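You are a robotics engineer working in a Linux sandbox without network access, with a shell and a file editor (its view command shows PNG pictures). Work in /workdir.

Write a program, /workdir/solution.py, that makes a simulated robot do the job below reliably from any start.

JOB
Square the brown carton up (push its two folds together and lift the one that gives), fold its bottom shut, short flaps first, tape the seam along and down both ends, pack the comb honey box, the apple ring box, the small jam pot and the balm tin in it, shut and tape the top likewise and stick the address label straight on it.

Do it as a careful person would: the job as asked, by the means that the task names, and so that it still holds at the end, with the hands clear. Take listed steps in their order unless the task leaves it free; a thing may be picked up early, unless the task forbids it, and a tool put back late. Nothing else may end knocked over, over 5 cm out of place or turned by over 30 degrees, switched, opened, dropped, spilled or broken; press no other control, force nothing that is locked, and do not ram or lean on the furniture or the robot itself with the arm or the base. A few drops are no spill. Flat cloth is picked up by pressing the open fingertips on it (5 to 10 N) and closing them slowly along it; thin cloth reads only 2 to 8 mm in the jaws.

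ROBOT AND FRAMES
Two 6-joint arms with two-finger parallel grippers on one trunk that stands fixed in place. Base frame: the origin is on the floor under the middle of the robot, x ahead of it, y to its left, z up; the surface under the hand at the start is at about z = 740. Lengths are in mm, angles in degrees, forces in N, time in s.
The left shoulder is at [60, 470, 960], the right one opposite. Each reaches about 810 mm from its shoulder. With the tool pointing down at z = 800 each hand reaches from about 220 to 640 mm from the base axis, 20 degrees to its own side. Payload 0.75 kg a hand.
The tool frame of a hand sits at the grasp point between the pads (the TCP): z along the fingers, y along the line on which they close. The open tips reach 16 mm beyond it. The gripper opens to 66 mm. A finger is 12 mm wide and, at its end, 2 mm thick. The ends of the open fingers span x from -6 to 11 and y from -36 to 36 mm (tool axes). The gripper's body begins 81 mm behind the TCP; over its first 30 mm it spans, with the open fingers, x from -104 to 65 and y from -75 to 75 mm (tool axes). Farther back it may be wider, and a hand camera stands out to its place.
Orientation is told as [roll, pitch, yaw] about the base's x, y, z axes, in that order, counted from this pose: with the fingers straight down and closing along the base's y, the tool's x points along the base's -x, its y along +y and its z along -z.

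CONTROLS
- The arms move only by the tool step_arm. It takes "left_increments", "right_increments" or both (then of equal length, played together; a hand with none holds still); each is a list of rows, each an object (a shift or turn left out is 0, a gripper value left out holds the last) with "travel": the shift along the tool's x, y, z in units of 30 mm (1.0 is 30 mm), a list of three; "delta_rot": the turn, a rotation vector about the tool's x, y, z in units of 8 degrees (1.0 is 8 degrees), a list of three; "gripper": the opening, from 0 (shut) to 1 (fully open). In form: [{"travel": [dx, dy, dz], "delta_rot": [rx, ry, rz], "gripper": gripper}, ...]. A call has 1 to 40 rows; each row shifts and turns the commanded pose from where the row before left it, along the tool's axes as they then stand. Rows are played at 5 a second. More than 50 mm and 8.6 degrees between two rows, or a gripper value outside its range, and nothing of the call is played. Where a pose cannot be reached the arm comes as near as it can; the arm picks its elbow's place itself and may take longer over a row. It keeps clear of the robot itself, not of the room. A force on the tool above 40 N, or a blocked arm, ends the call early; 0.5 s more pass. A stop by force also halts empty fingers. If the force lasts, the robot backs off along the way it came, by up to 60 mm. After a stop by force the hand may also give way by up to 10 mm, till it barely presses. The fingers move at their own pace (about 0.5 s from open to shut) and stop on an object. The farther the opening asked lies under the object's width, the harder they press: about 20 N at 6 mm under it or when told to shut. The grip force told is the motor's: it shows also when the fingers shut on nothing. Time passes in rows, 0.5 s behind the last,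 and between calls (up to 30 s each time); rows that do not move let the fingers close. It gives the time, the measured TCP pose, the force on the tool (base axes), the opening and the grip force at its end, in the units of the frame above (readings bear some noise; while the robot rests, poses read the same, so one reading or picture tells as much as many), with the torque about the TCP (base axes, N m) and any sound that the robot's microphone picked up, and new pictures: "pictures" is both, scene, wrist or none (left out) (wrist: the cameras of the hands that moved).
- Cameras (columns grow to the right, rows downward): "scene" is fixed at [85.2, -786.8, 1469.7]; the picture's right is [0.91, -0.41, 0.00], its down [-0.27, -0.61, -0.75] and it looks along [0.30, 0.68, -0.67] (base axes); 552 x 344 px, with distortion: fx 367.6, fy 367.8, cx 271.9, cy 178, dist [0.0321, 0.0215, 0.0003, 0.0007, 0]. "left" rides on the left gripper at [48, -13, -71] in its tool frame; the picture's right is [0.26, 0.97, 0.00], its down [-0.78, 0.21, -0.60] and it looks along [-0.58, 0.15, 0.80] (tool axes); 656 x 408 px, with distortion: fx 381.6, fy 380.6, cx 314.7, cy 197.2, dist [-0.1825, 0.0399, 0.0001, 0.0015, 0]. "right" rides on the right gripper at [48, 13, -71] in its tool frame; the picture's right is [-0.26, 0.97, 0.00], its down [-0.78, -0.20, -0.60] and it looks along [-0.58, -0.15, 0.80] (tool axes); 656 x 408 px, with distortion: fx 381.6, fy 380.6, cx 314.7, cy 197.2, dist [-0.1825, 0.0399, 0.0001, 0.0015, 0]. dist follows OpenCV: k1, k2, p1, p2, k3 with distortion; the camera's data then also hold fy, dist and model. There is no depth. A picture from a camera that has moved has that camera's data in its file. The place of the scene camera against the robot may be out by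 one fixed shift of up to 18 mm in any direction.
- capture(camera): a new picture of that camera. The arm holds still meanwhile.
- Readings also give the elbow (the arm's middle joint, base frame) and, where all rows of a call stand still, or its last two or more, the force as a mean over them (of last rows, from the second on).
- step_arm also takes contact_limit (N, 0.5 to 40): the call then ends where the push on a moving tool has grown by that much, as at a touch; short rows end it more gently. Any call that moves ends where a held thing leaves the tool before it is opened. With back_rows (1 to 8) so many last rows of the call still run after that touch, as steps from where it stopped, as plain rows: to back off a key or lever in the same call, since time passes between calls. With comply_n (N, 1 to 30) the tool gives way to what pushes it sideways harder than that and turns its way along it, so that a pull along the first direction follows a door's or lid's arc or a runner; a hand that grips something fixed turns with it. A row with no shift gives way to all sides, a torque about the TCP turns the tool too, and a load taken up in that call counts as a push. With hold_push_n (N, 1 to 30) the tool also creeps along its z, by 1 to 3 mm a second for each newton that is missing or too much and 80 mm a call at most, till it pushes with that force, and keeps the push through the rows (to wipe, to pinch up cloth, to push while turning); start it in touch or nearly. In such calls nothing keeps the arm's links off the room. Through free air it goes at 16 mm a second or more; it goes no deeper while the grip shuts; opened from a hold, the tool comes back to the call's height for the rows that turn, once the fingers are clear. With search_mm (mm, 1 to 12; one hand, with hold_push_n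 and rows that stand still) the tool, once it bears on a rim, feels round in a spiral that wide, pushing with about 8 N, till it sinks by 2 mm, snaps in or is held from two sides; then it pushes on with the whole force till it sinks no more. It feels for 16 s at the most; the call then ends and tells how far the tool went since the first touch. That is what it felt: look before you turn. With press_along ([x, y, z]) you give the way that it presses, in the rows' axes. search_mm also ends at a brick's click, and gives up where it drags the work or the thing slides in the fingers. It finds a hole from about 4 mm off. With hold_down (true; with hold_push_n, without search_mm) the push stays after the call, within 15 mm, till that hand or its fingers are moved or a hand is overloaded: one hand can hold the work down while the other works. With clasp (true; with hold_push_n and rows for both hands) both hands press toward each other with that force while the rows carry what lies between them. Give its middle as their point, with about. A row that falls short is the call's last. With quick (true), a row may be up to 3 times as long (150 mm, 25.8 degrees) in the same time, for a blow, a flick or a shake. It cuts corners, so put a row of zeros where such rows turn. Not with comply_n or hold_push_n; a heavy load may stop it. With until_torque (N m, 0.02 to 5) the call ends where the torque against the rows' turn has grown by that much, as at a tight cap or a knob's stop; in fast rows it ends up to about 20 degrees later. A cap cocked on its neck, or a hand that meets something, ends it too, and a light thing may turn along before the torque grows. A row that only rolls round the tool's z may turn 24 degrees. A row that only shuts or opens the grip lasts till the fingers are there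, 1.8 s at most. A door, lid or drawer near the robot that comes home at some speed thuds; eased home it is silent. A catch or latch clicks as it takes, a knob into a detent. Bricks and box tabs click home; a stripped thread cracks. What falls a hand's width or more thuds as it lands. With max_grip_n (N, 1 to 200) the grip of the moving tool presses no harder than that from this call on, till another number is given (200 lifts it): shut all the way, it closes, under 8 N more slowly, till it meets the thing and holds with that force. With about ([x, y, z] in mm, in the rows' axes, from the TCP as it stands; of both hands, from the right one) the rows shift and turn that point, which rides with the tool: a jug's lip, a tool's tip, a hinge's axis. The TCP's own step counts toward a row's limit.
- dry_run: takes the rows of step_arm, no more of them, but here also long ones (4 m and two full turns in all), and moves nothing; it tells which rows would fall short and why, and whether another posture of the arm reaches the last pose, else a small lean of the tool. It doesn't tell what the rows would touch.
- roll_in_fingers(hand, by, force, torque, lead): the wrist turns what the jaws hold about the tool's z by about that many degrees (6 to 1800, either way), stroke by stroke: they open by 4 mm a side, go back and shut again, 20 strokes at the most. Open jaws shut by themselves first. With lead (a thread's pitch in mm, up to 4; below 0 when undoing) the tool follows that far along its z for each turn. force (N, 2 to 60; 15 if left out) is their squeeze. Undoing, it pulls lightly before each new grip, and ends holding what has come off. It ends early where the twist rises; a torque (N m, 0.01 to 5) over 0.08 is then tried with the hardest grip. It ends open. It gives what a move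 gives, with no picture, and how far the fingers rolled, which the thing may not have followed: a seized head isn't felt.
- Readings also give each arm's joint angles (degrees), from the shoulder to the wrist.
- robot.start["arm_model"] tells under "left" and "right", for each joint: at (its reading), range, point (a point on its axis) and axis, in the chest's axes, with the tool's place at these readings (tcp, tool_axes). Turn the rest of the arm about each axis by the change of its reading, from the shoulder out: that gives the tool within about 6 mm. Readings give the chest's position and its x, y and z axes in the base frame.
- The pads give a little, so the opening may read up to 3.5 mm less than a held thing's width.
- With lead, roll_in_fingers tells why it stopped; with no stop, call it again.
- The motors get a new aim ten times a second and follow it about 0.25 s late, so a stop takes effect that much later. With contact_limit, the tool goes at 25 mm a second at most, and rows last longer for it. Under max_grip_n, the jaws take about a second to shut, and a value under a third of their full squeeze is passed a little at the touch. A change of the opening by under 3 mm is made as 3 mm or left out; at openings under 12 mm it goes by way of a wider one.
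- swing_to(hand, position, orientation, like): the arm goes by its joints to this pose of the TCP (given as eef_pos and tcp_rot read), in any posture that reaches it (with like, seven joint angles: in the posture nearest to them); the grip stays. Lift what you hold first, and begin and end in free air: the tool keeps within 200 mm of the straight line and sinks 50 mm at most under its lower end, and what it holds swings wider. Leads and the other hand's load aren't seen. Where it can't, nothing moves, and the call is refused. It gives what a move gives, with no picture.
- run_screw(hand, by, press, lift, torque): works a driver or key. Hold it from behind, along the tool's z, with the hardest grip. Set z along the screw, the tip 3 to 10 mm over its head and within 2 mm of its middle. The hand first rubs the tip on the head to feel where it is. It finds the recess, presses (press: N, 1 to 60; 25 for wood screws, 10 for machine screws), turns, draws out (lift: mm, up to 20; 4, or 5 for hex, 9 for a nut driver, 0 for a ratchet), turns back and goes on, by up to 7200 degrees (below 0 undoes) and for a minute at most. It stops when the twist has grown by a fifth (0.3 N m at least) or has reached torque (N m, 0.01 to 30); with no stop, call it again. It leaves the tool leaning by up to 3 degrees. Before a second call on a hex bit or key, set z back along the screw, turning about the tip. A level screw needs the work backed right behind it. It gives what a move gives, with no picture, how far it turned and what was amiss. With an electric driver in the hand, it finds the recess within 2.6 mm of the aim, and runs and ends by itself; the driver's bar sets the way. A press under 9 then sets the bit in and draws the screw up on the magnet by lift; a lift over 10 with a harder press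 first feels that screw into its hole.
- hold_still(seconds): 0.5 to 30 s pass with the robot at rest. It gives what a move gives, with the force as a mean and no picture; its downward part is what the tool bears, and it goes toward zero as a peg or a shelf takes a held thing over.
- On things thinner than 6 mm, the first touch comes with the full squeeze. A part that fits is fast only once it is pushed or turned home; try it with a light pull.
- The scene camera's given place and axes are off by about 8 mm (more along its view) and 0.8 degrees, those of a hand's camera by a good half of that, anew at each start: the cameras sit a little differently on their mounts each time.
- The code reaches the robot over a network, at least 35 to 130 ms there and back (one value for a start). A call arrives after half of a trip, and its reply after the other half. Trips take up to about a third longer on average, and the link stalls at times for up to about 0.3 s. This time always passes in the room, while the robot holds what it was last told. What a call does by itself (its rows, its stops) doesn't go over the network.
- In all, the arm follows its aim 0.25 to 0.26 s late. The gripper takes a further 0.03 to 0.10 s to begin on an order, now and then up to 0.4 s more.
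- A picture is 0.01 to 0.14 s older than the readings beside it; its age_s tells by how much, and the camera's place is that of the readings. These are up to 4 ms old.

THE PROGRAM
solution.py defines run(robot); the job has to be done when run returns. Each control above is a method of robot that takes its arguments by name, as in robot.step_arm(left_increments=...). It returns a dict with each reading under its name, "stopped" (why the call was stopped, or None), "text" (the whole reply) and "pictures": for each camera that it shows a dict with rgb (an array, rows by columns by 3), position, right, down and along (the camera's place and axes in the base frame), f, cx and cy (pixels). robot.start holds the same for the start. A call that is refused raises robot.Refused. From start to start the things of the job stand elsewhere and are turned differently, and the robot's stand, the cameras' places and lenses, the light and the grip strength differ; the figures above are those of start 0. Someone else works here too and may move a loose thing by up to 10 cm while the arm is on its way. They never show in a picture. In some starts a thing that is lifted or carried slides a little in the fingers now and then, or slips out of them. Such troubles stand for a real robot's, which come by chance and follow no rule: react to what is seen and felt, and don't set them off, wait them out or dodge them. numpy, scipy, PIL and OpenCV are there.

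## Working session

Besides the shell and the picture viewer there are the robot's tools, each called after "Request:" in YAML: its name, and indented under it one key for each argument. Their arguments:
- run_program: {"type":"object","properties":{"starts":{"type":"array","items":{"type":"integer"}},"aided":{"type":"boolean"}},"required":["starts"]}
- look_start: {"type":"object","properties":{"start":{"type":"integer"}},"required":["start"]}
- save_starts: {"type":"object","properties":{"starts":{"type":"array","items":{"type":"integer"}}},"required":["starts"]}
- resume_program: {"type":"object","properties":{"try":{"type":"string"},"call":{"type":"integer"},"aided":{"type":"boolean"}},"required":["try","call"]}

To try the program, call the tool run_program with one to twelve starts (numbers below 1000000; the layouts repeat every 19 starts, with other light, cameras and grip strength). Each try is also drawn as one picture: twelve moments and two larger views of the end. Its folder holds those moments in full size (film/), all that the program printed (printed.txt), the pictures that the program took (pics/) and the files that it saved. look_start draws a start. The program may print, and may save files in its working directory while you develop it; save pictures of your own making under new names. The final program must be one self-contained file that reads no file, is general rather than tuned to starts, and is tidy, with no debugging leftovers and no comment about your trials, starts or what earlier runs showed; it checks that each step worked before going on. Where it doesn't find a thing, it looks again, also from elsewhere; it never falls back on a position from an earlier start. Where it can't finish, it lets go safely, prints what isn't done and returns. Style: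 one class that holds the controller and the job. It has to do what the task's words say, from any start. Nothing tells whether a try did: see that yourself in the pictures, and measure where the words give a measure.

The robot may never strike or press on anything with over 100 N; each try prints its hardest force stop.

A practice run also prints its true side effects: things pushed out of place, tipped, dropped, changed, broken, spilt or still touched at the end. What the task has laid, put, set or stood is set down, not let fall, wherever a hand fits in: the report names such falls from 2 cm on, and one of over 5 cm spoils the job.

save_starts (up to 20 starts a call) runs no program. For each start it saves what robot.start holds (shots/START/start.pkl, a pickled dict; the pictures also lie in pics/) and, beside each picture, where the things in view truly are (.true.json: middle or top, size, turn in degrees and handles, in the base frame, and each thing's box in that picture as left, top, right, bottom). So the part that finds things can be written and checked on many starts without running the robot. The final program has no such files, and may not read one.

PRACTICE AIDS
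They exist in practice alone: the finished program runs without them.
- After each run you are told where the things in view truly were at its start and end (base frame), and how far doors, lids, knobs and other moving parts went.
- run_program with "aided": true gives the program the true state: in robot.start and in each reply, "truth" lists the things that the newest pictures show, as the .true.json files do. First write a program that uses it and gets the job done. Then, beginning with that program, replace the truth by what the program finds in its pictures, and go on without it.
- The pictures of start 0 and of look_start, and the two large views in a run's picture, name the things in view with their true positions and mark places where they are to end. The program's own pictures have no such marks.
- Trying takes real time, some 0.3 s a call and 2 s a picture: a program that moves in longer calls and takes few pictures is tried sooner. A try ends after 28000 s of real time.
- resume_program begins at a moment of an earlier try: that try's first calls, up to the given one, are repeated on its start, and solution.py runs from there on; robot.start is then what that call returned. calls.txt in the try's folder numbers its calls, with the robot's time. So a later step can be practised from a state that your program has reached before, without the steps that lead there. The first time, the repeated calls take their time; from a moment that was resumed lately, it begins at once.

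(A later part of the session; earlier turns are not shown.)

```bash
cd /workdir; cat src/k_pack.py src/l_label.py; cat dev/e32.py dev/devkit.py dev/mk.py dev/ed.py; cat o.sh dev/try.sh
```

```text
    # ---------------------------------------------------------------- packing

    @staticmethod
    def good_grasp(name, place, style, up=0, opening=OPEN):
        """The pose that grips a good across its width. The style is the hand's turn, its tilt about the jaws and its shift along the good."""
        height, (swing, tilt, slide) = GOODS[name][2], style
        axes = turn(Z, place[2] + swing) @ frame(-Z, x=X)
        middle = vec(*place[:2], TABLE + max(9, height - 22) + 17 * cos(tilt) + 5 * abs(sin(tilt)) + up)
        return middle + slide * axes[:, 0], axes @ turn(Y, tilt), opening

    def grasp_room(self, hand, name, place, style):
        """How much room a hand has to take a good from a place or to set it there."""
        own = self.things.pop(name)
        room = self.leeway(**{hand: [self.good_grasp(name, place, style, up) for up in (80, 45, 20, 0)]})
        self.things[name] = own
        return room

    @staticmethod
    def grasp_styles(name):
        boxy = GOODS[name][0] > GOODS[name][1]
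        return [(swing, tilt, slide) for swing in range(0, 360, 180 if boxy else 15) for tilt in (0, 12, -12, 24, -24, 36, -36)
                for slide in ((-3, -18, 12, -32, 26) if boxy else (0,))]

    def stowing_grasp(self, name, place):
        """The right hand's roomiest upright grip on a good, the only kind that fits into the carton: room and style."""
        boxy = GOODS[name][0] > GOODS[name][1]
        return max((min(15, self.grasp_room('right', name, place, style)) - abs(wrap(place[2] + style[0] - 40)) / 200, style)
                   for style in ((swing, 0, -12 * boxy) for swing in range(0, 360, 180 if boxy else 30)))

    def good_gap(self, name, place):
        """How far a good at this place would be from the other things."""
        half = (GOODS[name][0] - GOODS[name][1]) / 2
        balls = [(*vec(*place[:2], TABLE + 15) + side * half * turn(Z, place[2])[:, 0], 34 if half else 28) for side in (-1, 1)]
        return self.gap(np.array(balls), self.obstacles(name))

    def free_places(self, name, xs, ys):
        """Places on the table for a good, each with its distance from the other things."""
        places = [(x, y, yaw) for x in xs for y in ys for yaw in range(0, 180, 20 if GOODS[name][0] > GOODS[name][1] else 180)]
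        return [(gap, place) for gap, place in ((self.good_gap(name, place), place) for place in places) if gap > 6 and self.on_table(place) > 30]

    def rated_grasps(self, name, place):
        """The grips on a good, best first: room, hand and style."""
        return sorted(((min(10, self.grasp_room(hand, name, place, style)) - abs(style[1]) / 30 - abs(style[2] + 3) / 8, hand, style)
                       for hand in HANDS for style in self.grasp_styles(name)), reverse=True)

    def plan_carry(self, name, places):
        """The roomiest way to carry a good to one of the rated places: room, hand, place and style."""
        best = -np.inf, None, None, None
        for pick_room, hand, style in self.rated_grasps(name, self.places[name])[:8]:
            for rating, (x, y, yaw) in sorted(places, reverse=True)[:20]:
                for spin in range(0, 360, 180 if GOODS[name][0] > GOODS[name][1] else 45):
                    if min(pick_room, rating) > best[0]:
                        room = min(pick_room, rating, self.grasp_room(hand, name, (x, y, yaw + spin), style))
                        best = max(best, (room, hand, (x, y, yaw + spin), style), key=lambda plan: plan[0])
        return best

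    def plan_relay(self, name):
        """How to bring a good to where the right hand can grip it upright."""
        return self.plan_carry(name, [(min(gap, self.stowing_grasp(name, place)[0]), place)
                                      for gap, place in self.free_places(name, range(295, 420, 20), range(-45, 70, 15))])

    def plan_aside(self, name):
        """How to put a good out of the way."""
        return self.plan_carry(name, [(gap / 4, place) for gap, place in self.free_places(name, range(310, 500, 30), range(150, 400, 30))])

    def pick(self, hand, name, style):
        """True if the hand has the good."""
        self.travel(hand, *self.good_grasp(name, self.places[name], style, 80))
        if not self.still_there(name, hand):
            return False
        self.move(**{hand: self.good_grasp(name, self.places[name], style, 35)}, rest=1)
        self.settle(hand, tolerance=1)
        if not self.still_there(name, hand):
            return False
        self.move(**{hand: self.good_grasp(name, self.places[name], style)}, speed=50)
        self.grip(hand, 0, max_grip_n=9)
        if not self.has(hand, name):
            self.grip(hand, OPEN, max_grip_n=200)
            self.shift(hand, 80 * Z, speed=90)
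            return False
        position, axes = self.goal_pose(hand)
        middle, along = self.things.pop(name)[0].mean(axis=0), turn(Z, self.places[name][2])[:, 0] * (GOODS[name][0] - GOODS[name][1]) / 2
        self.load[hand] = [(*(middle + side * along - position) @ axes, 32) for side in (-1, 1)]
        self.shift(hand, 80 * Z, speed=90)
        return True

    def has(self, hand, name):
        return abs(self.opening(hand) + 1.5 - GOODS[name][1]) < 5

    def set_down(self, hand, name, place, style):
        self.travel(hand, *self.good_grasp(name, place, style, 80, 0))
        self.move(**{hand: self.good_grasp(name, place, style, 20, 0)})
        self.move(**{hand: self.good_grasp(name, place, style, -2, 0)}, speed=35, rest=1)
        self.grip(hand, OPEN, max_grip_n=200)
        self.load[hand] = []
        self.note(name, place)
        self.shift(hand, 80 * Z, speed=90)

    def carry(self, name, plan):
        room, hand, place, style = plan
        if room < -2:
            raise RuntimeError(f'there is no room to move the {name}')
        self.park(HANDS[hand == 'left'])
        if self.pick(hand, name, style):
            self.set_down(hand, name, place, style)

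    def drag_good(self, name):
        """Slide a good that no hand can grip to a roomier place, with the finger ends pressed on its top."""
        start = self.places[name]
        least = min(3, self.good_gap(name, start) - 1)
        ends = [start + turn(Z, heading) @ X * far for heading in range(0, 360, 30) for far in (35, 60, 90)]
        ends = [end for end in ends if end[0] > min(start[0], 290) and all(self.good_gap(name, place) > least for place in np.linspace(start, end, 6))]
        end = max(ends, key=lambda end: self.rated_grasps(name, end)[0][0] - np.linalg.norm(end - start) / 40, default=start)
        if ends and self.drag(name, vec(*start[:2], TABLE + GOODS[name][2]), end - start):
            self.note(name, end)

    def relay(self, name):
        """Bring a good within the right hand's reach, after putting aside the goods that are in the way."""
        plan = self.plan_relay(name)
        if plan[0] < 1:
            self.drag_good(name)
            plan = self.plan_relay(name)
        for other in [other for other in GOODS if other in self.places and other != name]:
            if plan[0] < 3:
                solids = self.things.pop(other)
                better = self.plan_relay(name)
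                self.things[other] = solids
                if better[0] > plan[0] + 1:
                    self.carry(other, self.plan_aside(other))
                    plan = self.plan_relay(name)
        self.carry(name, plan)

    def stow(self, name, end, lean):
        """Lower the held good at one end of the carton. The hand leans so that the good comes to lie by a long wall."""
        _, width, height = GOODS[name]
        axes, side = turn(X, lean) @ frame(-Z, x=end * X), np.sign(lean)
        floor = -96 + width / 2 * sin(abs(lean)) + (max(9, height - 22) + 17) * cos(lean)

        def at(aside, up, opening=None):
            return self.deck(vec(42 * end, 83 * sin(lean) + side * aside, up), axes, opening)

        self.travel('right', *at(8, 150))
        self.move(right=at(8, 75), rest=1)
        self.settle('right')
        self.move(right=[at(8, 28), at(-5, 14), at(-5, -20), at(3, floor + 12)], speed=50)
        self.move(right=at(5, floor - 1), speed=25, rest=1)
        self.grip('right', min(OPEN, width + 12), max_grip_n=200)
        self.load['right'] = []
        self.move(right=[at(-6, floor + 25), at(-3, 14), at(5, 28), at(5, 130)], speed=60)

    def pack_good(self, name, end, lean):
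        """True once the good is in the carton."""
        if self.stowing_grasp(name, self.places[name])[0] < 3:
            self.relay(name)
        self.park('left')
        room, style = self.stowing_grasp(name, self.places[name])
        if room < -2 or not self.pick('right', name, style):
            return False
        self.stow(name, end, lean)
        del self.places[name]
        return True

    def pack(self):
        for name, end, lean in zip(GOODS, (-1, 1, -1, 1), (25, 25, -15, -15)):
            self.insist(self.pack_good, name, end, lean)
        self.locate(*HANDS)

    # ---------------------------------------------------------------- labelling

    def take_label(self, pitch, skew):
        """Pinch the end of the label that overhangs its feeder, and draw it off."""
        x, y, heading = self.places['label feeder']

        def at(back, up, opening):
            return tip(vec(x, y, LABEL_TOP + up) - turn(Z, heading) @ X * (LABEL[0] / 2 - 12 + back), pointing(heading + skew, pitch, -90), opening)

        self.travel('left', *at(40, 10, 24))
        self.move(at(25, 0, 24), rest=1)
        self.settle('left')
        self.move(at(0, -1, 24), speed=30, rest=1)
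        self.grip('left', 0)
        self.move([at(12, 2, 0), at(40, 15, 0), at(60, 130, 0)], speed=50)
        self.label_grip = turn(Y, 27 - pitch) @ pointing(skew, pitch, -90)
        self.load['left'] = [(3, 0, 45, 25), (3, 0, 85, 30)]

    def lay_label(self, heading, pitch, flip):
        """Lay the label along the far flap, its free end first; pin it with the right hand, let go and rub it down."""
        def left(slope, back=0, up=0, opening=0):
            reach = LABEL[0] - 12
            return self.deck(*tip(vec(LABEL[0] / 2 - reach * cos(slope) - back, 44, 5 + reach * sin(slope) + up), self.label_grip, opening))

        def right(along, up, opening=44):
            return self.deck(*tip(vec(along, 44, 3 + up), pointing(180 + heading, pitch, flip), opening, (3 + 5 * cos(flip), 0, 17)))

        def dabs(alongs, opening):
            return [right(along, up, opening) for along in alongs for up in (12, -6, -6, 12)]

        self.travel('left', *left(36, 0, 45))
        self.load['left'] = []
        self.move(left(36, 0, 12), rest=1)
        self.settle('left', tolerance=1)
        self.move([left(slope) for slope in (36, 27, 18, 9, 2)], speed=30)
        self.travel('right', *right(42, 50))
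        self.move(right=dabs((42, 4), 44)[:-1], speed=40)
        self.move([left(2, 0, 4, 10), left(2, 25, 5, 10), left(2, 70, 60, 10)], speed=30)
        self.move(right=[right(4, 12)] + dabs((-28, -47), 58) + dabs((-40, 0, 40), 16) + dabs((48, 26, -4), 58) + [right(0, 70)], speed=45)
def probe(s, *a):
    if not s.rehearsal: print('  felt, span, span', np.array(a).round(), 'F', s.force('left').round(), s.force('right').round())
Dev.probe = probe
def exp(s):
    s.show = ''; s.quiet = True; s.crutch = True; marked('lay_gun_ready', 'open_up', 'crease_short_flaps', 'shut_flaps', 'take_gun', 'start_tape', 'lay_down', 'take_label'); steps(s); s.park(*HANDS)

import pickle, base64, os, time, traceback
np.set_printoptions(precision=1, suppress=True, linewidth=220)
def print(*a):
    with open('out.txt', 'a') as f: f.write(re.sub(r'(?<=\S) +', ' ', ' '.join(str(x) for x in a)).replace('[ ', '[').replace('. ', ' ').replace('.]', ']') + '\n')
def startno(): return int(os.getcwd().split('start')[-1].split('_')[0].split('/')[0])
def cs(a): return np.cos(np.radians(a))
def sn(a): return np.sin(np.radians(a))
def RPY(*a): return Rotation.from_euler('xyz', a, degrees=True).as_matrix() @ TOOL_DOWN
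class Proxy:
    def __init__(s, robot): s.r = robot; s.start = robot.start; s.Refused = robot.Refused; s.n = 0; s.log = []; s.T = {}; s.note(robot.start, 'start', {}, 0); s.job = None
    def note(s, rep, name, kw, inc=1):
        s.n += inc
        for t in rep.get('truth') or []: s.T[t['name'].replace('brown carton ', '')] = {**t, '_n': s.n}
        s.log.append(dict(n=s.n, call=name, kw={k: (len(v) if k.endswith('ments') else v) for k, v in kw.items()}, rep={k: v for k, v in rep.items() if k not in ('pictures', 'truth', 'arm_model')}, T=dict(s.T)))
        for c, p in (rep.get('pictures') or {}).items(): cv2.imwrite(f'c{s.n:03d}_{c}.png', p['rgb'][..., ::-1])
        return rep
    def __getattr__(s, name): return lambda **kw: s.note(getattr(s.r, name)(**kw), name, kw)
class Dev(CartonJob):
    show = ''; gyaw = 0; gauge = np.zeros(3)
    def __init__(s, robot):
        s.shots = []; s.marks = {}
        if not STATE: super().__init__(Proxy(robot))
        else:
            s.robot = Proxy(robot)
            st = pickle.loads(base64.b64decode(STATE)); s.robot.n = st.pop('_n'); s.robot.T = {**{k: {**t, '_n': -1} for k, t in st.pop('_T').items()}, **s.robot.T}; s.__dict__.update(st)
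            s.reading.update(robot.start); s.__dict__.setdefault('load', {h: [] for h in HANDS}); s.__dict__.setdefault('in_hand', None); s.rehearsal = None
            s.stand = s.boxes([block((-300, 150), (-620, 620), (700, 805)), block((-160, -40), (-60, 60), (800, 1800))])
    @property
    def T(s): return s.robot.T
    def mark(s, name):
        st = {k: v for k, v in s.__dict__.items() if k not in ('robot', 'shots', 'marks', 'reading', 'tc')}
        st['reading'] = {k: v for k, v in s.reading.items() if k not in ('pictures', 'truth', 'arm_model', 'text')}
        s.marks[name] = pickle.dumps({**st, '_n': s.robot.n, '_T': s.T}); print(f'== {name} #{s.robot.n} {s.reading["clock"]:.0f}s')
    def develop(s, *a):
        s.shots.append(dict(args=(a[0], {**a[1], 'rgb': None}, *a[2:]), n=s.robot.n, T=dict(s.T))); return super().develop(*a)
    def W(s):
        c = [(T['_n'], 180 - T['now'] if k == 'back wall' else T['now']) for k, T in s.T.items() if k.endswith(' wall')]
        return 65.4 if fake() and max(c)[1] > 132 else round(max(c)[1], 1)
    def status(s):
        T = s.T; o = ''
        if 'C' in s.show and 'brown carton' in T: t = T['brown carton']; m, R = s.tc()[:2]; o += f"C{m.round().astype(int)} y{np.degrees(np.arctan2(R[1, 0], R[0, 0])):.0f} t{np.degrees(np.arccos(np.abs(R[2]).max())):.0f} W{s.W():.0f} "
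        if 'G' in s.show and 'red tape gun' in T: t = T['red tape gun']; o += f"G{t['centre']} y{t['yaw']} t{t['tilt']} h{t['handles'][0]} "
        for e in ('bottom', 'top'):
            if e[0] in s.show: o += e[0] + '[' + ' '.join(f"{w[0]}{T[f'{w} {e} flap']['now']:.0f}" for w in ('left', 'right', 'front', 'back') if f'{w} {e} flap' in T) + '] '
        return o
    def anchor(s, h):
        s.why = s.reading.get('stopped') or ' '.join(l[30:] for l in s.reading['text'].split('\n') if 'out of reach' in l) or getattr(s, 'why', None); super().anchor(h)
    def play(s, tracks, **kw):
        if s.rehearsal: return s.rehearse_rows(tracks)
        s.why = None; n0 = len(s.robot.log); ok = super().play(tracks, **kw); s.why = s.why or next((x["rep"]["stopped"][8:60] for x in s.robot.log[n0:] if x["rep"].get("stopped")), None); L = s.reading; o = f"#{s.robot.n} {L['clock']:.0f}s "
        s.robot.log[-1].update(aim=dict(s.aim), goal=dict(s.goal), drift=dict(s.drift), trim=dict(s.trim), offset=dict(s.offset), tracks={h: np.array([t[0] for t in tr]) for h, tr in tracks.items()})
        for h in tracks:
            p = s.pose(h)[0]; o += f"{h[0].upper()}{p.round().astype(int)} e{(p - s.goal_pose(h)[0]).round().astype(int)} F{s.force(h).round().astype(int)} g{s.opening(h):.0f} "
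        o = ' '.join((o + (s.status() if kw.get('pictures') else '')).replace('.0,', ',').replace('.0]', ']').replace('.0 ', ' ').split()).replace('[ ', '[')
        extra = [l for l in L['text'].split('\n') if any(w in l for w in ('short', 'sound', 'clear of', 'slid', 'left the'))]
        if ok and getattr(s, 'quiet', 0) and not extra and not (s.why and 'held thing' not in s.why): return ok
        print(o + (f" STOP {s.why[:110]}" if s.why else '') + (' ' + ' '.join(extra)[:160] if extra else '')); return ok
    def calibrate(s, shots):
        c = super().calibrate(shots); t = s.T.get('brown carton')
        if t and c is not None: s.gyaw = c[2] - t['yaw']; s.gauge = vec(*c[:2], 0) - turn(Z, s.gyaw) @ vec(*t['centre'][:2], 0)
        print('flat', c, s.quality); return c
    def tplace(s, name):
        t = s.T.get({'tape gun': 'red tape gun', 'label feeder': 'address label'}.get(name, name))
        if not t: return None
        p = np.r_[s.true(t['centre'])[:2], t['yaw'] + s.gyaw + 90 * (name in ('label feeder', 'leaflet'))]
        return p - 107 * turn(Z, p[2])[:, 0] * (name == 'leaflet')
    def sight(s, name, shots, near=None):
        if fake(): return 1, s.places[name].copy()
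        score, p = super().sight(name, shots, near); t = s.tplace(name); e = None if t is None else np.r_[(p - t)[:2], wrap((p - t)[2], 180) * (name not in ('balm tin', 'small jam pot'))]
        if score < .55 or (e is not None and np.abs(e).max() > (25 if name == 'leaflet' else 4.5)) or not getattr(s, 'quiet', 0): print(f'  #{s.robot.n} find {name} {score:.2f}', p.round(), 'err', None if e is None else e.round())
        return score, p
    def true(s, p): return turn(Z, s.gyaw) @ vec(*p) + s.gauge
    def tpose(s, name): t = s.T[name]; return s.true(t['centre']), turn(Z, t['yaw'] + s.gyaw)
    def tc(s):
        """true carton: middle, axes, square, flaps"""
        T = s.T; sides = ('front', 'right', 'back', 'left'); sq = s.W()
        fl = np.array([[T.get(f'{w} {e} flap', {}).get('now', 0) for w in sides] for e in ('bottom', 'top')])
        so = s.carton_solids(vec(0, 0, 0), np.eye(3), sq, fl); names = [n for w in sides for n in ('brown carton' if w == 'front' else w + ' wall', w + ' bottom flap', w + ' top flap')]
        for back in (0, 1, 2, 3, 5, 99):
            top = max(T[n]['_n'] for n in names if n in T); use = [(x.mean(0), s.true(T[n]['centre'])) for n, x in zip(names, so) if n in T and T[n]['_n'] >= top - back]
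            if len(use) > 3: break
        a, b = map(np.array, zip(*use)); R = Rotation.align_vectors(b - b.mean(0), a - a.mean(0))[0].as_matrix()
        return b.mean(0) - R @ a.mean(0), R, sq, fl
    def pc(s):
        m, R, sq, fl = s.tc(); s.things['carton'] = s.carton_solids(m, R, sq, fl); print(f'   carton {m.round()} yaw {np.degrees(np.arctan2(R[1, 0], R[0, 0])):.1f} v {R[:, 1].round(2).tolist()} sq {sq} flaps(f r b l) {fl.round().astype(int).tolist()}'); return m, R, sq, fl
    def best_style(s, action, *c, **k):
        t = time.process_time(); r = super().best_style(action, *c, **k); print(f'  {action.__name__} room {r[0]:.0f} {[x for x in r[1] if np.isscalar(x)]}') if r[0] < 6 or not getattr(s, 'quiet', 0) else 0; return r
    def go(s, left=None, right=None, **kw):
        s.move_joints(*[None if t is None else [inverse(h, *w[:2]) for w in (t if isinstance(t, list) else [t])] for h, t in zip(HANDS, (left, right))], **kw)
    def peek(s, h, eye, target, up=None, off=10):
        best = None; d = unit(vec(*target) - eye)
        for a in range(0, 360, 10):
            R = frame(d, y=vec(.01, .02, 1)) @ turn(Z, a) @ turn(X, -off) @ s.mount[h][1].T; q = inverse(h, eye - R @ s.mount[h][0], R)
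            if joint_margin(q) > 6:
                c = np.abs(q - s.goal[h])[3:].sum() + 4 * max(0, 900 - min(x[:, 2].min() for x in s.hand_solids(h, q, 66)))
                if best is None or c < best[0]: best = c, q
        if best is None: return print('no view')
        s.move_joints(**{h: best[1]}, opening=OPEN); return s.look(h)[0]
    def dump(s):
        pickle.dump(dict(log=s.robot.log, marks=s.marks, shots=s.shots, mount=s.mount, balance=s.balance, offset=s.offset, mount_error=s.mount_error), open('log.pkl', 'wb'))
STATE = None
def run(robot):
    s = Dev(robot)
    try: exp(s)
    except Exception: print(traceback.format_exc()[-1200:])
    finally: s.dump()

def fake(): return 'fake' in os.getcwd()
def why(s, **poses):
    o = {}; B = []
    for h, p in poses.items():
        q = inverse(h, *p[:2])
        if q is None: o[h] = None; continue
        b = s.arm_balls(h, q, (p[2] if len(p) > 2 and p[2] is not None else s.opening(h))); B.append(b)
        o[h] = dict(q=q.round().astype(int).tolist(), stand=round(s.gap(b, s.stand) - 38), **{k: (round(s.gap(b[:8], s.boxes(v))), round(s.gap(b[8:], s.boxes(v)))) for k, v in s.things.items() if s.gap(b, s.boxes(v)) < 30})
    if len(B) == 2: d = np.linalg.norm(B[0][:, None, :3] - B[1][None, :, :3], axis=2) - B[0][:, 3:] - B[1][:, 3]; o['apart'] = round(d.min()), tuple(int(x) for x in np.unravel_index(d.argmin(), d.shape))
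    print(o)
def tcarton(s):
    m, R, sq, fl = s.tc()
    if abs(R[2, 1]) > .8:
        u = R[:, 0] * (1 if R[1, 0] < 0 else -1)
        if R[1, 0] > 0: fl = fl[:, [2, 3, 0, 1]]
        if R[2, 1] > 0: fl = fl[::-1][:, [2, 1, 0, 3]]; sq = 180 - sq
        u = unit(u * (1, 1, 0)); R = np.column_stack([u, -Z, np.cross(Z, u)])
    return m, R, sq, fl
def fit_carton(s, shots, guess):
    if fake(): return 999, 999, guess
    r = CartonJob.fit_carton(s, shots, guess); s.fits = getattr(s, 'fits', []) + [r[:2]]; return r
def locate(s, *a, **k):
    s.fits = []; old = s.carton
    try: shots = CartonJob.locate(s, *a, **k); o = ''
    except RuntimeError as e:
        if not getattr(s, 'crutch', 0) or 'should be' not in str(e): print(s.fits); raise
        shots = []; o = 'LOST'
    c = s.carton; o += f'  #{s.robot.n} carton {c.middle[:2].round().astype(int)} y{s.carton_yaw():.0f} sq{c.square:.0f} ' + ' '.join(f'{a}/{b}' for a, b in s.fits)
    if 'brown carton' in s.T and not fake():
        m, R, sq, fl = tcarton(s); e = np.r_[c.middle - m, wrap(s.carton_yaw() - np.degrees(np.arctan2(R[1, 0], R[0, 0]))), c.square - sq]
        if np.abs(e).max() > 3.5: o += f' err{e.round().astype(int)}'
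        if np.abs(fl - c.flaps).max() > 8 or ((fl > 8) & (fl < 86)).any(): o += f' {c.flaps[0].round().astype(int)} true{fl.round().astype(int).ravel()}'
        if getattr(s, 'crutch', 0) and (np.abs(e).max() > 9 or 'LOST' in o): s.note_carton(s.shape(m, R, sq, np.where(fl > 85, 90, fl))); o += ' CRUTCH'
    print(' '.join(o.split()).replace('[ ', '[')); return shots
Dev.fit_carton = fit_carton; Dev.locate = locate
def marked(*names):
    for n in names:
        def f(s, *a, _n=n, **k):
            r = getattr(CartonJob, _n)(s, *a, **k)
            if not s.rehearsal: s.mark(_n + '2' * (_n in s.marks))
            return r
        f.__name__ = n; setattr(Dev, n, f)
STEPS = ['find_things', 'square_carton', 'close_bottom', 'turn_over', 'pack', 'close_top', 'stick_label']
def steps(s, first='find_things', last='stick_label'):
    for n in STEPS[STEPS.index(first):STEPS.index(last) + 1]: getattr(s, n)(); s.mark(n)
def trace(s, *names):
    """carton pose after each move"""
    base = CartonJob.move
    def move(s, *a, **k):
        if s.rehearsal or names and not any(f.name in names for f in traceback.extract_stack()): return base(s, *a, **k)
        q = s.quiet; r = base(s, *a, **k); s.look('scene'); m, R, sq, fl = s.tc(); u = R[:, 0] * -np.sign(R[1, 0]); line = next(f.lineno for f in traceback.extract_stack()[::-1] if f.name not in ('move', 'move_both', 'shift', 'roll', '<lambda>'))
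        print(f' #{s.robot.n}', m.round().astype(int), f'{np.degrees(np.arctan2(u[1], u[0])):.1f} sq{sq:.0f}', fl[int(R[2, 1] > 0)].round().astype(int), *[h[0] + str((s.pose(h)[0] - s.goal_pose(h)[0]).round().astype(int)) + f'{np.linalg.norm(s.force(h)):.0f}N' for h in HANDS]); return r
    Dev.move = move
Dev.trace = trace
import sys, pickle, base64, glob
core = ''.join(open(f).read() for f in sorted(glob.glob('/workdir/src/*.py')))
open('/workdir/dev/core.py', 'w').write(core)
if len(sys.argv) == 1: sys.exit()
if sys.argv[1] == 'final':
    open('/workdir/solution.py', 'w').write(core); sys.exit()
src = core + open('/workdir/dev/devkit.py').read() + '\n' + ''.join(open(f).read() for f in sys.argv[1].split(','))
states = {}
for r, name in zip(sys.argv[2::2], sys.argv[3::2]):
    d = sorted(glob.glob(f'/workdir/runs/{r}'))[0]; m = pickle.load(open(d + '/log.pkl', 'rb'))['marks'][name]
    print(d, 'call', pickle.loads(m)['_n']); states[int(d.split('start')[-1].split('_')[0])] = base64.b64encode(m).decode()
if states: src += '\nSTATE = %r.get(startno())\n' % states
compile(src, 's', 'exec')
open('/workdir/solution.py', 'w').write(src)
def sub(p, *pairs):
    p = '/workdir/src/' + p; s = open(p).read()
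    for a, b in zip(pairs[::2], pairs[1::2]):
        assert a in s, (p, a); s = s.replace(a, b)
    open(p, 'w').write(s)
def cut(p, a, b, new):
    p = '/workdir/src/' + p; s = open(p).read(); i = s.index(a); j = s.index(b, i + 1) if b else len(s)
    open(p, 'w').write(s[:i] + new + s[j:])
#!/bin/bash
# try.sh eN.py run mark [-v]: build from a mark and dry-run offline
cd /workdir/dev; o=$(python3 mk.py $1 "$2" $3) || exit; echo $o; python3 fake.py "$2" ${o##* } $4 | grep -v '^$'cat: o.sh: No such file or directory
```

```bash
cd /workdir; cat dev/o.sh; cat src/c_camera.py src/d_fit.py; ls runs | tail -8; ls; cat dev/flow.py
```

```text
#!/bin/bash
# print out.txt of the newest run(s)
n=$(ls /workdir/runs | tail -1 | cut -c1-3); for d in /workdir/runs/${1:-$n}_*; do echo "-- $d"; cut -c1-${W:-200} $d/out.txt; done

    # ---------------------------------------------------------------- cameras

    @staticmethod
    def picture_axes(picture):
        u, _, vt = np.linalg.svd(np.column_stack([picture['right'], picture['down'], picture['along']]))
        return u @ vt

    def look(self, *names):
        """New shots from the named cameras, with the arms at rest."""
        hands = [name for name in names if name in HANDS]
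        if hands:
            self.play({hand: [(self.goal[hand], None)] for hand in hands}, pictures='both' if 'scene' in names else 'wrist')
        else:
            self.reading.update(self.robot.capture(camera='scene'))
        return [self.shot(name) for name in names]

    def shot(self, name):
        """The newest picture of a camera, with what is needed to place it."""
        return self.develop(name, self.reading['pictures'][name], {hand: self.read_joints(hand) for hand in HANDS},
                            {hand: self.opening(hand) for hand in HANDS})

    def develop(self, name, picture, joints, openings):
        """Take the lens distortion out of a picture."""
        height, width = picture['rgb'].shape[:2]
        size = (width, height) if name == 'scene' else (width + 100, height + 60)
        shot = SimpleNamespace(name=name, joints=joints, openings=openings, focal=picture['f'], middle=vec(*size) / 2,
                               given=(vec(*picture['position']), self.picture_axes(picture)))
        lens = np.array([[picture['f'], 0, picture['cx']], [0, picture['fy'], picture['cy']], [0, 0, 1]])
        pinhole = np.array([[shot.focal, 0, shot.middle[0]], [0, shot.focal, shot.middle[1]], [0, 0, 1]])
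        columns, rows = cv2.initUndistortRectifyMap(lens, vec(*picture['dist']), None, pinhole, size, cv2.CV_32FC1)
        shot.inside = (columns > 1) & (columns < width - 2) & (rows > 1) & (rows < height - 2)
        shot.raw = cv2.GaussianBlur(cv2.remap(picture['rgb'].astype(np.uint8), columns, rows, cv2.INTER_LINEAR), (0, 0), .6)
        shot.seen = self.unhidden(self.place(shot))
        return shot

    def tones(self, shot, pixels=None):
        """How light, warm and green a shot is, all over or at some pixels, without the camera's colour cast."""
        rgb = shot.raw if pixels is None else self.sample(shot.raw, pixels)
        red, green, blue = cv2.split(rgb * self.balance[shot.name].astype(np.float32))
        return SimpleNamespace(light=(red + green + blue) / 3, redness=red - blue, warm=(red - blue) / (red + blue + 20),
                               green=(2 * green - red - blue) / (2 * green + red + blue + 40))

    def balance_colours(self, shots):
        """Set a camera's gains so that the table, the bluest large area before the robot, always has the same hue."""
        grid = np.stack(np.meshgrid(np.arange(260, 560, 6.), np.arange(-550, 300, 6.), [TABLE]), axis=-1)[:, :, 0]
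        colours = np.vstack([self.sample(shot.raw, self.project(shot, grid))[self.sample(shot.seen, self.project(shot, grid)) > .99]
                             for shot in shots])
        colours = colours[(colours.mean(axis=1) > 50) & (colours.max(axis=1) < 250)]
        if len(colours) > 300:
            colours = colours[np.argsort(colours[:, 0] / colours[:, 2])]
            table = np.median(colours[len(colours) // 20:len(colours) // 3], axis=0)
            self.balance[shots[0].name] = np.clip(vec(.87, 1, 1.14) * table[1] / table, .85, 1.15)

    def place(self, shot):
        """Give a shot its camera's true place."""
        error = self.mount_error[shot.name]
        if shot.name == 'scene':
            shot.eye, shot.axes = shot.given[0] + error[:3], turn(error[3:], 1) @ shot.given[1]
        else:
            position, axes = forward(shot.name, shot.joints[shot.name] + self.offset[shot.name])
            shot.eye = position + axes @ (self.mount[shot.name][0] + error[:3])
            shot.axes = axes @ turn(error[3:], 1) @ self.mount[shot.name][1]
        return shot

    @staticmethod
    def project(shot, points):
        local = (points - shot.eye) @ shot.axes
        return shot.middle + shot.focal * local[..., :2] / np.maximum(local[..., 2:], 5)

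    @staticmethod
    def on_plane(shot, pixels, point, normal=Z):
        """Where the rays through these pixels meet a plane."""
        flat = (np.asarray(pixels, float) - shot.middle) / shot.focal
        rays = np.concatenate([flat, np.ones_like(flat[..., :1])], axis=-1) @ shot.axes.T
        return shot.eye + rays * ((point - shot.eye) @ normal / (rays @ normal))[..., None]

    @staticmethod
    def sample(image, pixels):
        pixels = pixels.astype(np.float32)
        return cv2.remap(image.astype(np.float32), pixels[..., 0], pixels[..., 1], cv2.INTER_LINEAR)

    def outline(self, shot, solids):
        """The pixels that convex solids cover."""
        mask = np.zeros(shot.inside.shape, np.uint8)
        for solid in solids:
            depth = (solid - shot.eye) @ shot.axes[:, 2] - 12
            front, behind = solid[depth > 0], solid[depth <= 0]
            if len(front):
                share = depth[depth > 0, None] / (depth[depth > 0, None] - depth[None, depth <= 0])
                cut = (front[:, None] + share[..., None] * (behind[None] - front[:, None])).reshape(-1, 3)
                pixels = self.project(shot, np.vstack([front, cut]))
                cv2.fillConvexPoly(mask, cv2.convexHull(np.round(pixels * 4).astype(np.int32)), 1, shift=2)
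        return mask

    # ---------------------------------------------------------------- fitting shapes to pictures

    def hand_solids(self, hand, joints, opening):
        """The two fingers and the body of a gripper."""
        position, axes = forward(hand, joints + self.offset[hand])
        finger = np.vstack([block((-3, 8), (0, 2), [18.5]), block((-26, 21), (0, 30), [-45]), block((-26, 21), (0, 30), [-66])])
        solids = [(finger + Y * opening / 2) * (1, side, 1) for side in (-1, 1)]
        solids += [block((-27, 27), (-76, 76), (-66, -100)), block((-104, 65), (-32, 32), (-70, -140)), block((-32, 32), (-32, 32), (-100, -240))]
        return [position + solid @ axes.T for solid in solids]

    def link_solids(self, hand, joints):
        """The upper arm and the forearm."""
        q = joints + self.offset[hand]
        position, axes = forward(hand, q)
        ends = shoulder(hand), elbow(hand, q), position - 200 * axes[:, 2]
        return [a + block((-34, 34), (-34, 34), (-30, np.linalg.norm(b - a) + 30)) @ frame(b - a, x=vec(1, .1, .01)).T for a, b in zip(ends, ends[1:])]

    def unhidden(self, shot, margin=9):
        """The pixels of a shot that no arm covers."""
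        solids = []
        for hand in HANDS:
            parts = self.hand_solids(hand, shot.joints[hand], shot.openings[hand])
            solids += parts[:2] if hand == shot.name else parts + self.link_solids(hand, shot.joints[hand])
        hidden = self.outline(shot, solids)
        return shot.inside & (cv2.distanceTransform(1 - hidden, cv2.DIST_L2, 3) > (3 if shot.name == 'scene' else margin))

    def rim_samples(self, shot, solids, spacing):
        """Spots along the joint outline of convex solids, as pairs of corners, shares between them and outward normals."""
        covered = self.outline(shot, solids)
        spots, base = [], 0
        for solid in solids:
            pixels = self.project(shot, solid)
            depth = (solid - shot.eye) @ shot.axes[:, 2]
            ring = cv2.convexHull(pixels.astype(np.float32), returnPoints=False).ravel()
            for a, b in zip(ring, np.roll(ring, -1)):
                along = pixels[b] - pixels[a]
                length = np.linalg.norm(along)
                if length > 2 and min(depth[a], depth[b]) > 20:
                    count = int(min(length, 600) / spacing) + 1
                    spots += [(base + a, base + b, (i + .5) / count, along[1] / length, -along[0] / length) for i in range(count)]
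            base += len(solid)
        spots = np.array(spots).reshape(-1, 5)
        if not len(spots):
            return spots
        outside = self.spot_pixels(shot, np.vstack(solids), spots) + 3.5 * spots[:, 3:]
        return spots[(self.sample(1 - covered, outside[None])[0] > .9)]

    def spot_pixels(self, shot, corners, spots):
        first, second = corners[spots[:, 0].astype(int)], corners[spots[:, 1].astype(int)]
        return self.project(shot, first + spots[:, 2:3] * (second - first))

    def match_rim(self, shot, solids, paint, reach, spacing=9.):
        """Find, along the normals of the outline, where the painted region truly ends."""
        inner, outer, contrast = paint
        spots = self.rim_samples(shot, solids, spacing)
        if not len(spots):
            return spots, np.zeros((0, 2)), 0
        pixels = self.spot_pixels(shot, np.vstack(solids), spots)
        steps = np.arange(-reach - 4, reach + 4.1, .5)
        line = pixels[:, None] + steps[:, None] * spots[:, None, 3:]
        inner, outer, contrast, seen = (self.sample(image, line) for image in (inner, outer, contrast, shot.seen))

        def shifted(rows, by):
            return rows[:, 8 + by:rows.shape[1] - 8 + by]

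        strength = np.abs(shifted(contrast, -2) - shifted(contrast, 2))
        fits = (shifted(inner, -7) > .5) & (shifted(outer, 7) > .5) & (np.minimum(shifted(seen, -8), shifted(seen, 8)) > .99)
        best = np.argmax(strength * fits * np.exp(-.5 * (steps[8:-8] / reach) ** 2), axis=1)
        index = np.arange(len(spots))
        best = np.clip(best, 1, strength.shape[1] - 2)
        before, peak, after = (strength[index, best + k] for k in (-1, 0, 1))
        found = steps[8:-8][best] + .5 * np.clip(.5 * (before - after) / np.minimum(before - 2 * peak + after, -1e-6), -1, 1)
        good = fits[index, best] & (peak > 6)
        return spots[good], (pixels + found[:, None] * spots[:, 3:])[good], int((seen[:, len(steps) // 2] > .99).sum())

    def fit(self, shots, build, start, spread, paint, reaches=(20, 10, 5, 3), spacing=9.):
        """Adjust the numbers of a shape till its outline lies on the edges in the shots.

        build turns the numbers into solids; spread tells how far each may stray from start. Gives the numbers,
        the count of outline spots that agree and the count of those in view.
        """
        numbers, start, spread = np.array(start, float), np.array(start, float), np.array(spread, float)
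        paints = [paint(shot) for shot in shots]
        agree = in_view = 0
        for reach in reaches:
            solids = build(numbers)
            matches = [self.match_rim(shot, solids, colours, reach, spacing) for shot, colours in zip(shots, paints)]
            in_view = sum(count for _, _, count in matches)

            def misses(values):
                corners = np.vstack(build(values))
                return np.concatenate([((self.spot_pixels(shot, corners, spots) - pixels) * spots[:, 3:]).sum(axis=1)
                                       for shot, (spots, pixels, _) in zip(shots, matches)])

            miss = misses(numbers)
            slopes = np.column_stack([(misses(numbers + .01 * nudge) - miss) / .01 for nudge in np.eye(len(numbers))])
            step = np.zeros(len(numbers))
            for scale in (reach / 2, reach / 3, reach / 5, reach / 6, reach / 6):
                weight = 1 / (1 + ((miss + slopes @ step) / max(scale, .7)) ** 2) / max(2, reach / 2) ** 2
                step = -np.linalg.solve(slopes.T @ (slopes * weight[:, None]) + np.diag(spread ** -2),
                                        slopes.T @ (weight * miss) + (numbers - start) / spread ** 2)
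            numbers += step
            agree = int((np.abs(miss + slopes @ step) < 2).sum())
        build(numbers)
        return numbers, agree, in_view

    # ---------------------------------------------------------------- the carton's shape

    @staticmethod
    def carton_solids(middle, axes, square, flaps):
        """Walls and flaps. The carton's x runs left to right, y bottom to top, z from its front wall to its back wall.

        flaps holds the bottom's and the top's angles in the order front, right, back, left.
        """
        side = WIDTH * vec(cos(square), 0, sin(square))
        left, right = -(LENGTH * X + side) / 2, (LENGTH * X - side) / 2
        ring = [left, right, right + side, left + side, left]
        solids = []
        for wall, (a, b) in enumerate(zip(ring, ring[1:])):
            half, along = np.linalg.norm(b - a) / 2, unit(b - a)
            out = vec(along[2], 0, -along[0])
            height = 47. if wall % 2 else 51.
            centre = (a + b + CARD * out) / 2
            solids.append(centre + block((-half, half), (-height, height), (-CARD / 2, CARD / 2)) @ [along, Y, out])
            for end, angle in zip((-Y, Y), np.radians(flaps[:, wall])):
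                away, face = end * np.cos(angle) - out * np.sin(angle), out * np.cos(angle) + end * np.sin(angle)
                solids.append(centre + height * end + block((3 - half, half - 3), (0, FLAP), (-CARD / 2, CARD / 2)) @ [along, away, face])
        return [middle + solid @ axes.T for solid in solids]

    def card_on_table(self, shot):
        tone = self.tones(shot)
        return (tone.warm > .11) & (tone.warm < .55), tone.warm < -.07, tone.redness

    def card_on_anything(self, shot):
        tone = self.tones(shot)
        return (tone.warm > .11) & (tone.warm < .55), tone.warm < .07, tone.redness

    def find_flat_carton(self, shots):
        """A rough place and turn of the flat carton: where the most card and the least table fall inside its outline."""
        xs, ys = np.arange(0, 900, 6.), np.arange(-800, 500, 6.)
        grid = np.stack(np.meshgrid(xs, ys, [TABLE + 10], indexing='ij'), axis=-1)[:, :, 0]
        votes, weights = 0., 0.
        for shot in shots:
            card, table, _ = self.card_on_table(shot)
            pixels = self.project(shot, grid)
            nearness = (400 / np.linalg.norm(grid - shot.eye, axis=2)) ** 2 * ((grid - shot.eye) @ shot.axes[:, 2] > 50)
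            votes = votes + nearness * self.sample((card * 1. - table) * shot.seen, pixels)
            weights = weights + nearness * self.sample((card | table) * shot.seen, pixels)
        votes = (votes / (weights + .3)).astype(np.float32)
        cells = np.stack(np.meshgrid(*[np.arange(-50, 51) * 6.] * 2, indexing='ij'), axis=-1)
        best = -np.inf, None
        for yaw in range(-170, -9, 3):
            out = beyond(cells @ turn(Z, yaw)[:2, :2], 0, 0, (LENGTH + WIDTH) / 2, 135)
            score = cv2.filter2D(votes, -1, ((out < 0) - .7 * ((out >= 0) & (out < 35))).astype(np.float32), borderType=cv2.BORDER_CONSTANT)
            i, j = np.unravel_index(score.argmax(), score.shape)
            if score[i, j] > best[0]:
                best = score[i, j], vec(*(vec(xs[i], ys[j]) - turn(Z, yaw)[:2, 0] * WIDTH / 2), yaw)
        return best[1]

    def fit_mount(self, shots):
        """Place a hand camera on its gripper by the outline of the open fingers, which is the same in all its shots."""
        hand, fingers = shots[0].name, SimpleNamespace(**vars(shots[0]))
        fingers.light = np.sort([shot.raw.max(axis=2) for shot in shots], axis=0)[-2]
        rows, columns = np.indices(fingers.light.shape)
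        fingers.seen = fingers.inside & (rows < 330) & (np.abs(columns - fingers.middle[0]) < 255)
        tip = np.vstack([block((-2, 7.9), (0, 1.8), [17]), block((-17.7, 16.9), (4.2, 20.5), [-27])]) + Y * OPEN / 2

        def build(error):
            fingers.eye, fingers.axes = self.mount[hand][0] + error[:3], turn(error[3:], 1) @ self.mount[hand][1]
            return [tip, tip * (1, -1, 1)]

        error, agree, in_view = self.fit([fingers], build, np.zeros(6), [5] * 3 + [.3] * 3,
                                         lambda shot: (shot.light < 125, shot.light > 135, shot.light), (45, 30, 18, 12, 8, 5, 3), 3.)
        return (error, [.8] * 3 + [.4] * 3) if agree > .6 * in_view else (np.zeros(6), [4.] * 3 + [.4] * 3)

    def calibrate(self, shots):
        """Fit the joint offsets and camera mounts together with the flat carton. Gives its place, or None."""
        def build(numbers):
            for index, hand in enumerate(HANDS):
                self.offset[hand], self.mount_error[hand] = numbers[3 + 12 * index:][:12].reshape(2, 6).copy()
            self.mount_error['scene'] = numbers[27:].copy()
            for shot in shots:
                self.place(shot)
            return self.carton_solids(**vars(self.lying(*numbers[:3], 2)))

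        start, spread = [], [100, 100, 20]
        for name in self.balance:
            own = [shot for shot in shots if shot.name == name]
            self.balance_colours(own)
            if name in HANDS:
                self.mount_error[name], doubt = self.fit_mount(own)
                start += [0] * 6 + list(self.mount_error[name])
                spread += [2.] * 6 + doubt
        for shot in shots:
            shot.seen = self.unhidden(self.place(shot))
        start = np.r_[self.find_flat_carton(shots), start, np.zeros(6)]
        numbers, agree, in_view = self.fit(shots, build, start, spread + [12.] * 3 + [.8] * 3, self.card_on_table,
                                           (60, 45, 30, 20, 12, 8, 5, 3, 3))
        self.quality = agree, in_view
        return numbers[:3] if agree > 400 and agree > .5 * in_view else None
057_start13
057_start17
057_start2
057_start7
058_start11
058_start16
058_start7
058_start8
dev
pics
runs
shots
solution.py
src
start0
v
"""whole flow on the kinematic mock, per layout"""
import os; os.environ['OMP_NUM_THREADS'] = '1'
from mock import *
from multiprocessing import Pool
class Flow(Mock):
    def __init__(s, k):
        super().__init__(); s.jump = False; s.in_hand = None; s.places = {}; s.out = []; L = LAY[k]; s.mount = load('054_start18')['mount']
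        s.goal = {h: vec(*SURVEY[h][-1]) for h in HANDS}; s.table = np.float32([[215, -830], [900, -830], [900, 420], [215, 420]])
        for n in PATTERNS:
            t = L.get({'tape gun': 'red tape gun', 'label feeder': 'address label'}.get(n, n))
            if t is None: t = dict(centre=[450, -620, 0], yaw=0) if n == 'tape gun' else dict(centre=[740, -280, 0], yaw=-90)
            p = np.r_[t['centre'][:2], t['yaw'] + 90 * (n in ('label feeder', 'leaflet'))]; s.note(n, p - 107 * turn(Z, p[2])[:, 0] * (n == 'leaflet'))
        s.note_carton(s.lying(*L['brown carton']['centre'][:2], L['brown carton']['yaw'], 2)); s.gun_home = None
    def look(s, *a): return []
    def shot(s, n): return None
    def sight(s, name, shots, near=None): return 1, s.places[name].copy()
    def drag(s, n, p, d): s.out.append(f'drag:{n}{d.round()}'); return super().drag(n, p, d)
    def fit_carton(s, shots, guess): return 999, 999, guess
    def nudge(s, *a):
        super().nudge(*a)
        if not s.rehearsal: c = s.carton; s.note_carton(s.shape(c.middle + (13, 5, 0), turn(Z, -5) @ c.axes, 90, c.flaps))
    def slide_gun(s, p):
        if np.abs(s.places['tape gun'] - p).max() > 12: s.out.append(f'slide{p.round().astype(int)}')
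        return super().slide_gun(p)
    def pose(s, h): return s.goal_pose(h)
    def has(s, *a): return True
    def view(s, h, *a):
        r = super().view(h, *a)
        if not r: s.out.append(f'noview:{h}')
        return r
    def grip(s, h, o, **k): return super().grip(h, 22 if o == 0 and sys._getframe(1).f_code.co_name == 'grip_gun' else o, **k)
    def best_style(s, action, *c, **k):
        r = super().best_style(action, *c, **k)
        if r[0] < 1.5: s.out.append(f'{action.__name__}={r[0]:.0f}')
        return r
def one(k):
    cv2.setNumThreads(1); s = Flow(k); t = time.process_time()
    for n in ['square_carton', 'close_bottom', 'turn_over', 'pack', 'close_top', 'stick_label'][:int(os.environ.get('N', 6))]:
        try: getattr(s, n)()
        except RuntimeError as e: s.out.append(f'FAIL {n} {e} {[f.name for f in traceback.extract_tb(e.__traceback__)][2:5]}'); break
        w = ' '.join(x for x in s.worst().split() if int(x.split('=')[-1].split('@')[0]) < -1) if False else s.worst2()
        if w: s.out.append(f'[{n}: {w}]')
    return f'{k}: ' + ' '.join(s.out) + f' {time.process_time() - t:.0f}s'
def worst2(s):
    import re
    return ' '.join(f'{a.strip()}={b}@{c}' for a, b, c in re.findall(r'([^=]+)=(-?\d+)@(\S+)', s.worst()) if int(b) < -4 * ('apart' in a) and not any(x in c for x in ('pick', 'take_', '_gun', 'set_down', 'drag', 'still')))
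Flow.worst2 = worst2
if __name__ == '__main__':
    for o in Pool(2).imap(one, [int(a) for a in sys.argv[1:]] or range(19)): print(o, flush=True)
```

```bash
cd /workdir/dev; W=150 ./o.sh 058 | grep -v "^  File\|^    " | grep "==\|^--" ; ls -la --time-style=full-iso ../runs/058_start8 | awk '{print $7, $9}' | cut -c1-8,19- | sort | awk 'NR%12==1' | head -30; head -30 ../runs/058_start8/calls.txt | cut -c1-150; cat mock.py | head -50
```

```text
-- /workdir/runs/058_start11
== find_things #14 50s
== lay_gun_ready #24 89s
== open_up #42 139s
== square_carton #67 204s
== crease_short_flaps #72 223s
== shut_flaps #96 280s
== take_gun #102 297s
== take_gun2 #106 310s
== take_gun2 #110 323s
== take_gun2 #114 335s
-- /workdir/runs/058_start16
== find_things #14 50s
== lay_gun_ready #14 50s
-- /workdir/runs/058_start7
== find_things #14 50s
== lay_gun_ready #25 90s
== open_up #53 172s
-- /workdir/runs/058_start8
== find_things #14 49s
== lay_gun_ready #27 91s
== open_up #141 412s
== square_carton #166 478s
== crease_short_flaps #171 497s
== shut_flaps #195 554s
== take_gun #201 573s
== take_gun2 #205 587s
== take_gun2 #209 601s
== take_gun2 #213 615s
 
18:03:07 c004_right.png
18:04:14 c010_left.png
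18:06:43 c027_right.png
18:10:55 c064_scene.png
18:15:56 c104_scene.png
18:22:04 c141_scene.png
18:26:55 c166_scene.png
18:35:01 c209_right.png
1 0.8 s swing_to
2 1.6 s swing_to
3 3.7 s step_arm
4 6.3 s step_arm
5 11.6 s step_arm
6 15.1 s step_arm
7 20.7 s step_arm
8 26.5 s step_arm
9 31.2 s step_arm
10 35.2 s step_arm
11 42.1 s step_arm
12 44.5 s step_arm
13 46.9 s step_arm
14 49.3 s step_arm
15 68.9 s step_arm
16 69.6 s step_arm
17 72.8 s step_arm
18 73.9 s step_arm
19 75.1 s step_arm
20 76.2 s step_arm
21 78.2 s step_arm
22 79.9 s step_arm
23 83.7 s step_arm
24 84.9 s step_arm
25 86.6 s step_arm
26 88.8 s step_arm
27 91.0 s step_arm
28 100.8 s step_arm
29 106.4 s step_arm
30 108.0 s step_arm
from lib import *
import traceback
class Mock(CartonJob):
    """records joint tracks, no robot"""
    def __init__(s):
        s.load = {h: [] for h in HANDS}; s.stand = s.boxes([block((-300, 150), (-620, 620), (700, 805)), block((-160, -40), (-60, 60), (800, 1800))]); s.in_hand = GUN_GRIP
        s.offset = {h: np.zeros(6) for h in HANDS}; s.goal = {h: vec(*REST[h]) for h in HANDS}; s.reading = {h + '_grip_width': 66 for h in HANDS}; s.things = {}; s.rec = []; s.tag = ''; s.jump = True; s.rehearsal = None; s.goods = {}
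    def read_joints(s, h): return s.goal[h]
    def settle(s, *a, **k): pass
    def mark(s, n): pass
    def travel(s, h, p, R, opening=None, **k):
        if not s.jump: return super().travel(h, p, R, opening, **k)
        q = inverse(h, p, R)
        if joint_margin(q) < 0: raise RuntimeError(f'{h} cannot reach {p.round()}')
        return s.play({h: [(q, opening)]})
    def play(s, tracks, **k):
        if s.rehearsal: return s.rehearse_rows(tracks)
        line = next((f.name for f in traceback.extract_stack()[::-1] if f.name not in ('play', 'move', 'move_both', 'travel', 'shift', 'grip', 'move_joints', 'roll')), 0)
        for step in zip(*tracks.values()):
            for h, (q, o) in zip(tracks, step):
                s.goal[h] = q
                if o is not None: s.reading[h + '_grip_width'] = o
            s.rec.append((line, dict(s.goal), {h: s.opening(h) for h in HANDS}, list(tracks), {h: list(s.load[h]) for h in HANDS}, dict(s.things)))
        return True
    def worst(s, every=2):
        W = {}; keep = s.load
        for line, Q, O, moved, load, things in s.rec[::every]:
            s.load = load; B = {h: s.arm_balls(h, Q[h], O[h]) for h in HANDS}; a, b = B.values()
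            v = {'apart': (np.linalg.norm(a[:, None, :3] - b[None, :, :3], axis=2) - a[:, 3:] - b[:, 3]).min() - 20}
            for h in moved:
                q = Q[h]; c = h[0]; v.update({c + 'lim': joint_margin(q) - 3, c + 'q3': q[2] - 22, c + 'q5': q[4] - 10, c + 'stand': s.gap(B[h], s.stand) - 38, c + 'table': (B[h][8:21, 2] - B[h][8:21, 3]).min() - TABLE - 5})
                for n, so in things.items():
                    if n != 'carton': v[c + n[:9]] = s.gap(B[h], s.boxes(so))
            for k, x in v.items():
                if k not in W or x < W[k][0]: W[k] = (x, line)
        s.load = keep; s.rec = []
        return ' '.join(f'{k}={x:.0f}@{l}' for k, (x, l) in sorted(W.items(), key=lambda i: i[1][0]) if x < 15)
    def attempt(s, f, *a):
        try: f(*a); return s.worst()
        except RuntimeError as e:
            s.rec = []; return 'FAIL ' + str(e) + ' @' + str([f.lineno for f in traceback.extract_tb(e.__traceback__)][1:3])
def standing(c, yaw, dz, flaps=0):
    s = Mock(); s.note_carton(s.shape(vec(*c, dz - 51), turn(Z, yaw) @ turn(X, -90), 90, [[flaps] * 4, [0 if dz > 900 else 90] * 4])); return s
from lay import layouts
LAY = layouts()
def furnish(s, k, skip=()):
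    for n, t in LAY[k].items():
        if n in ('comb honey box', 'apple ring box', 'small jam pot', 'balm tin', 'label feeder', 'red tape gun', 'address label', 'leaflet') and n not in skip:
            h = vec(*t['size']) / 2 + .5; s.things[n] = [vec(*t['centre']) + block(*[(-a, a) for a in h]) @ turn(Z, t['yaw']).T]
            if n == 'leaflet': s.things[n] = [vec(*t['centre']) + block((-210, 210), (-20, 0), (-160, 165)) @ (turn(Z, t['yaw']) @ turn(X, -33)).T]
```

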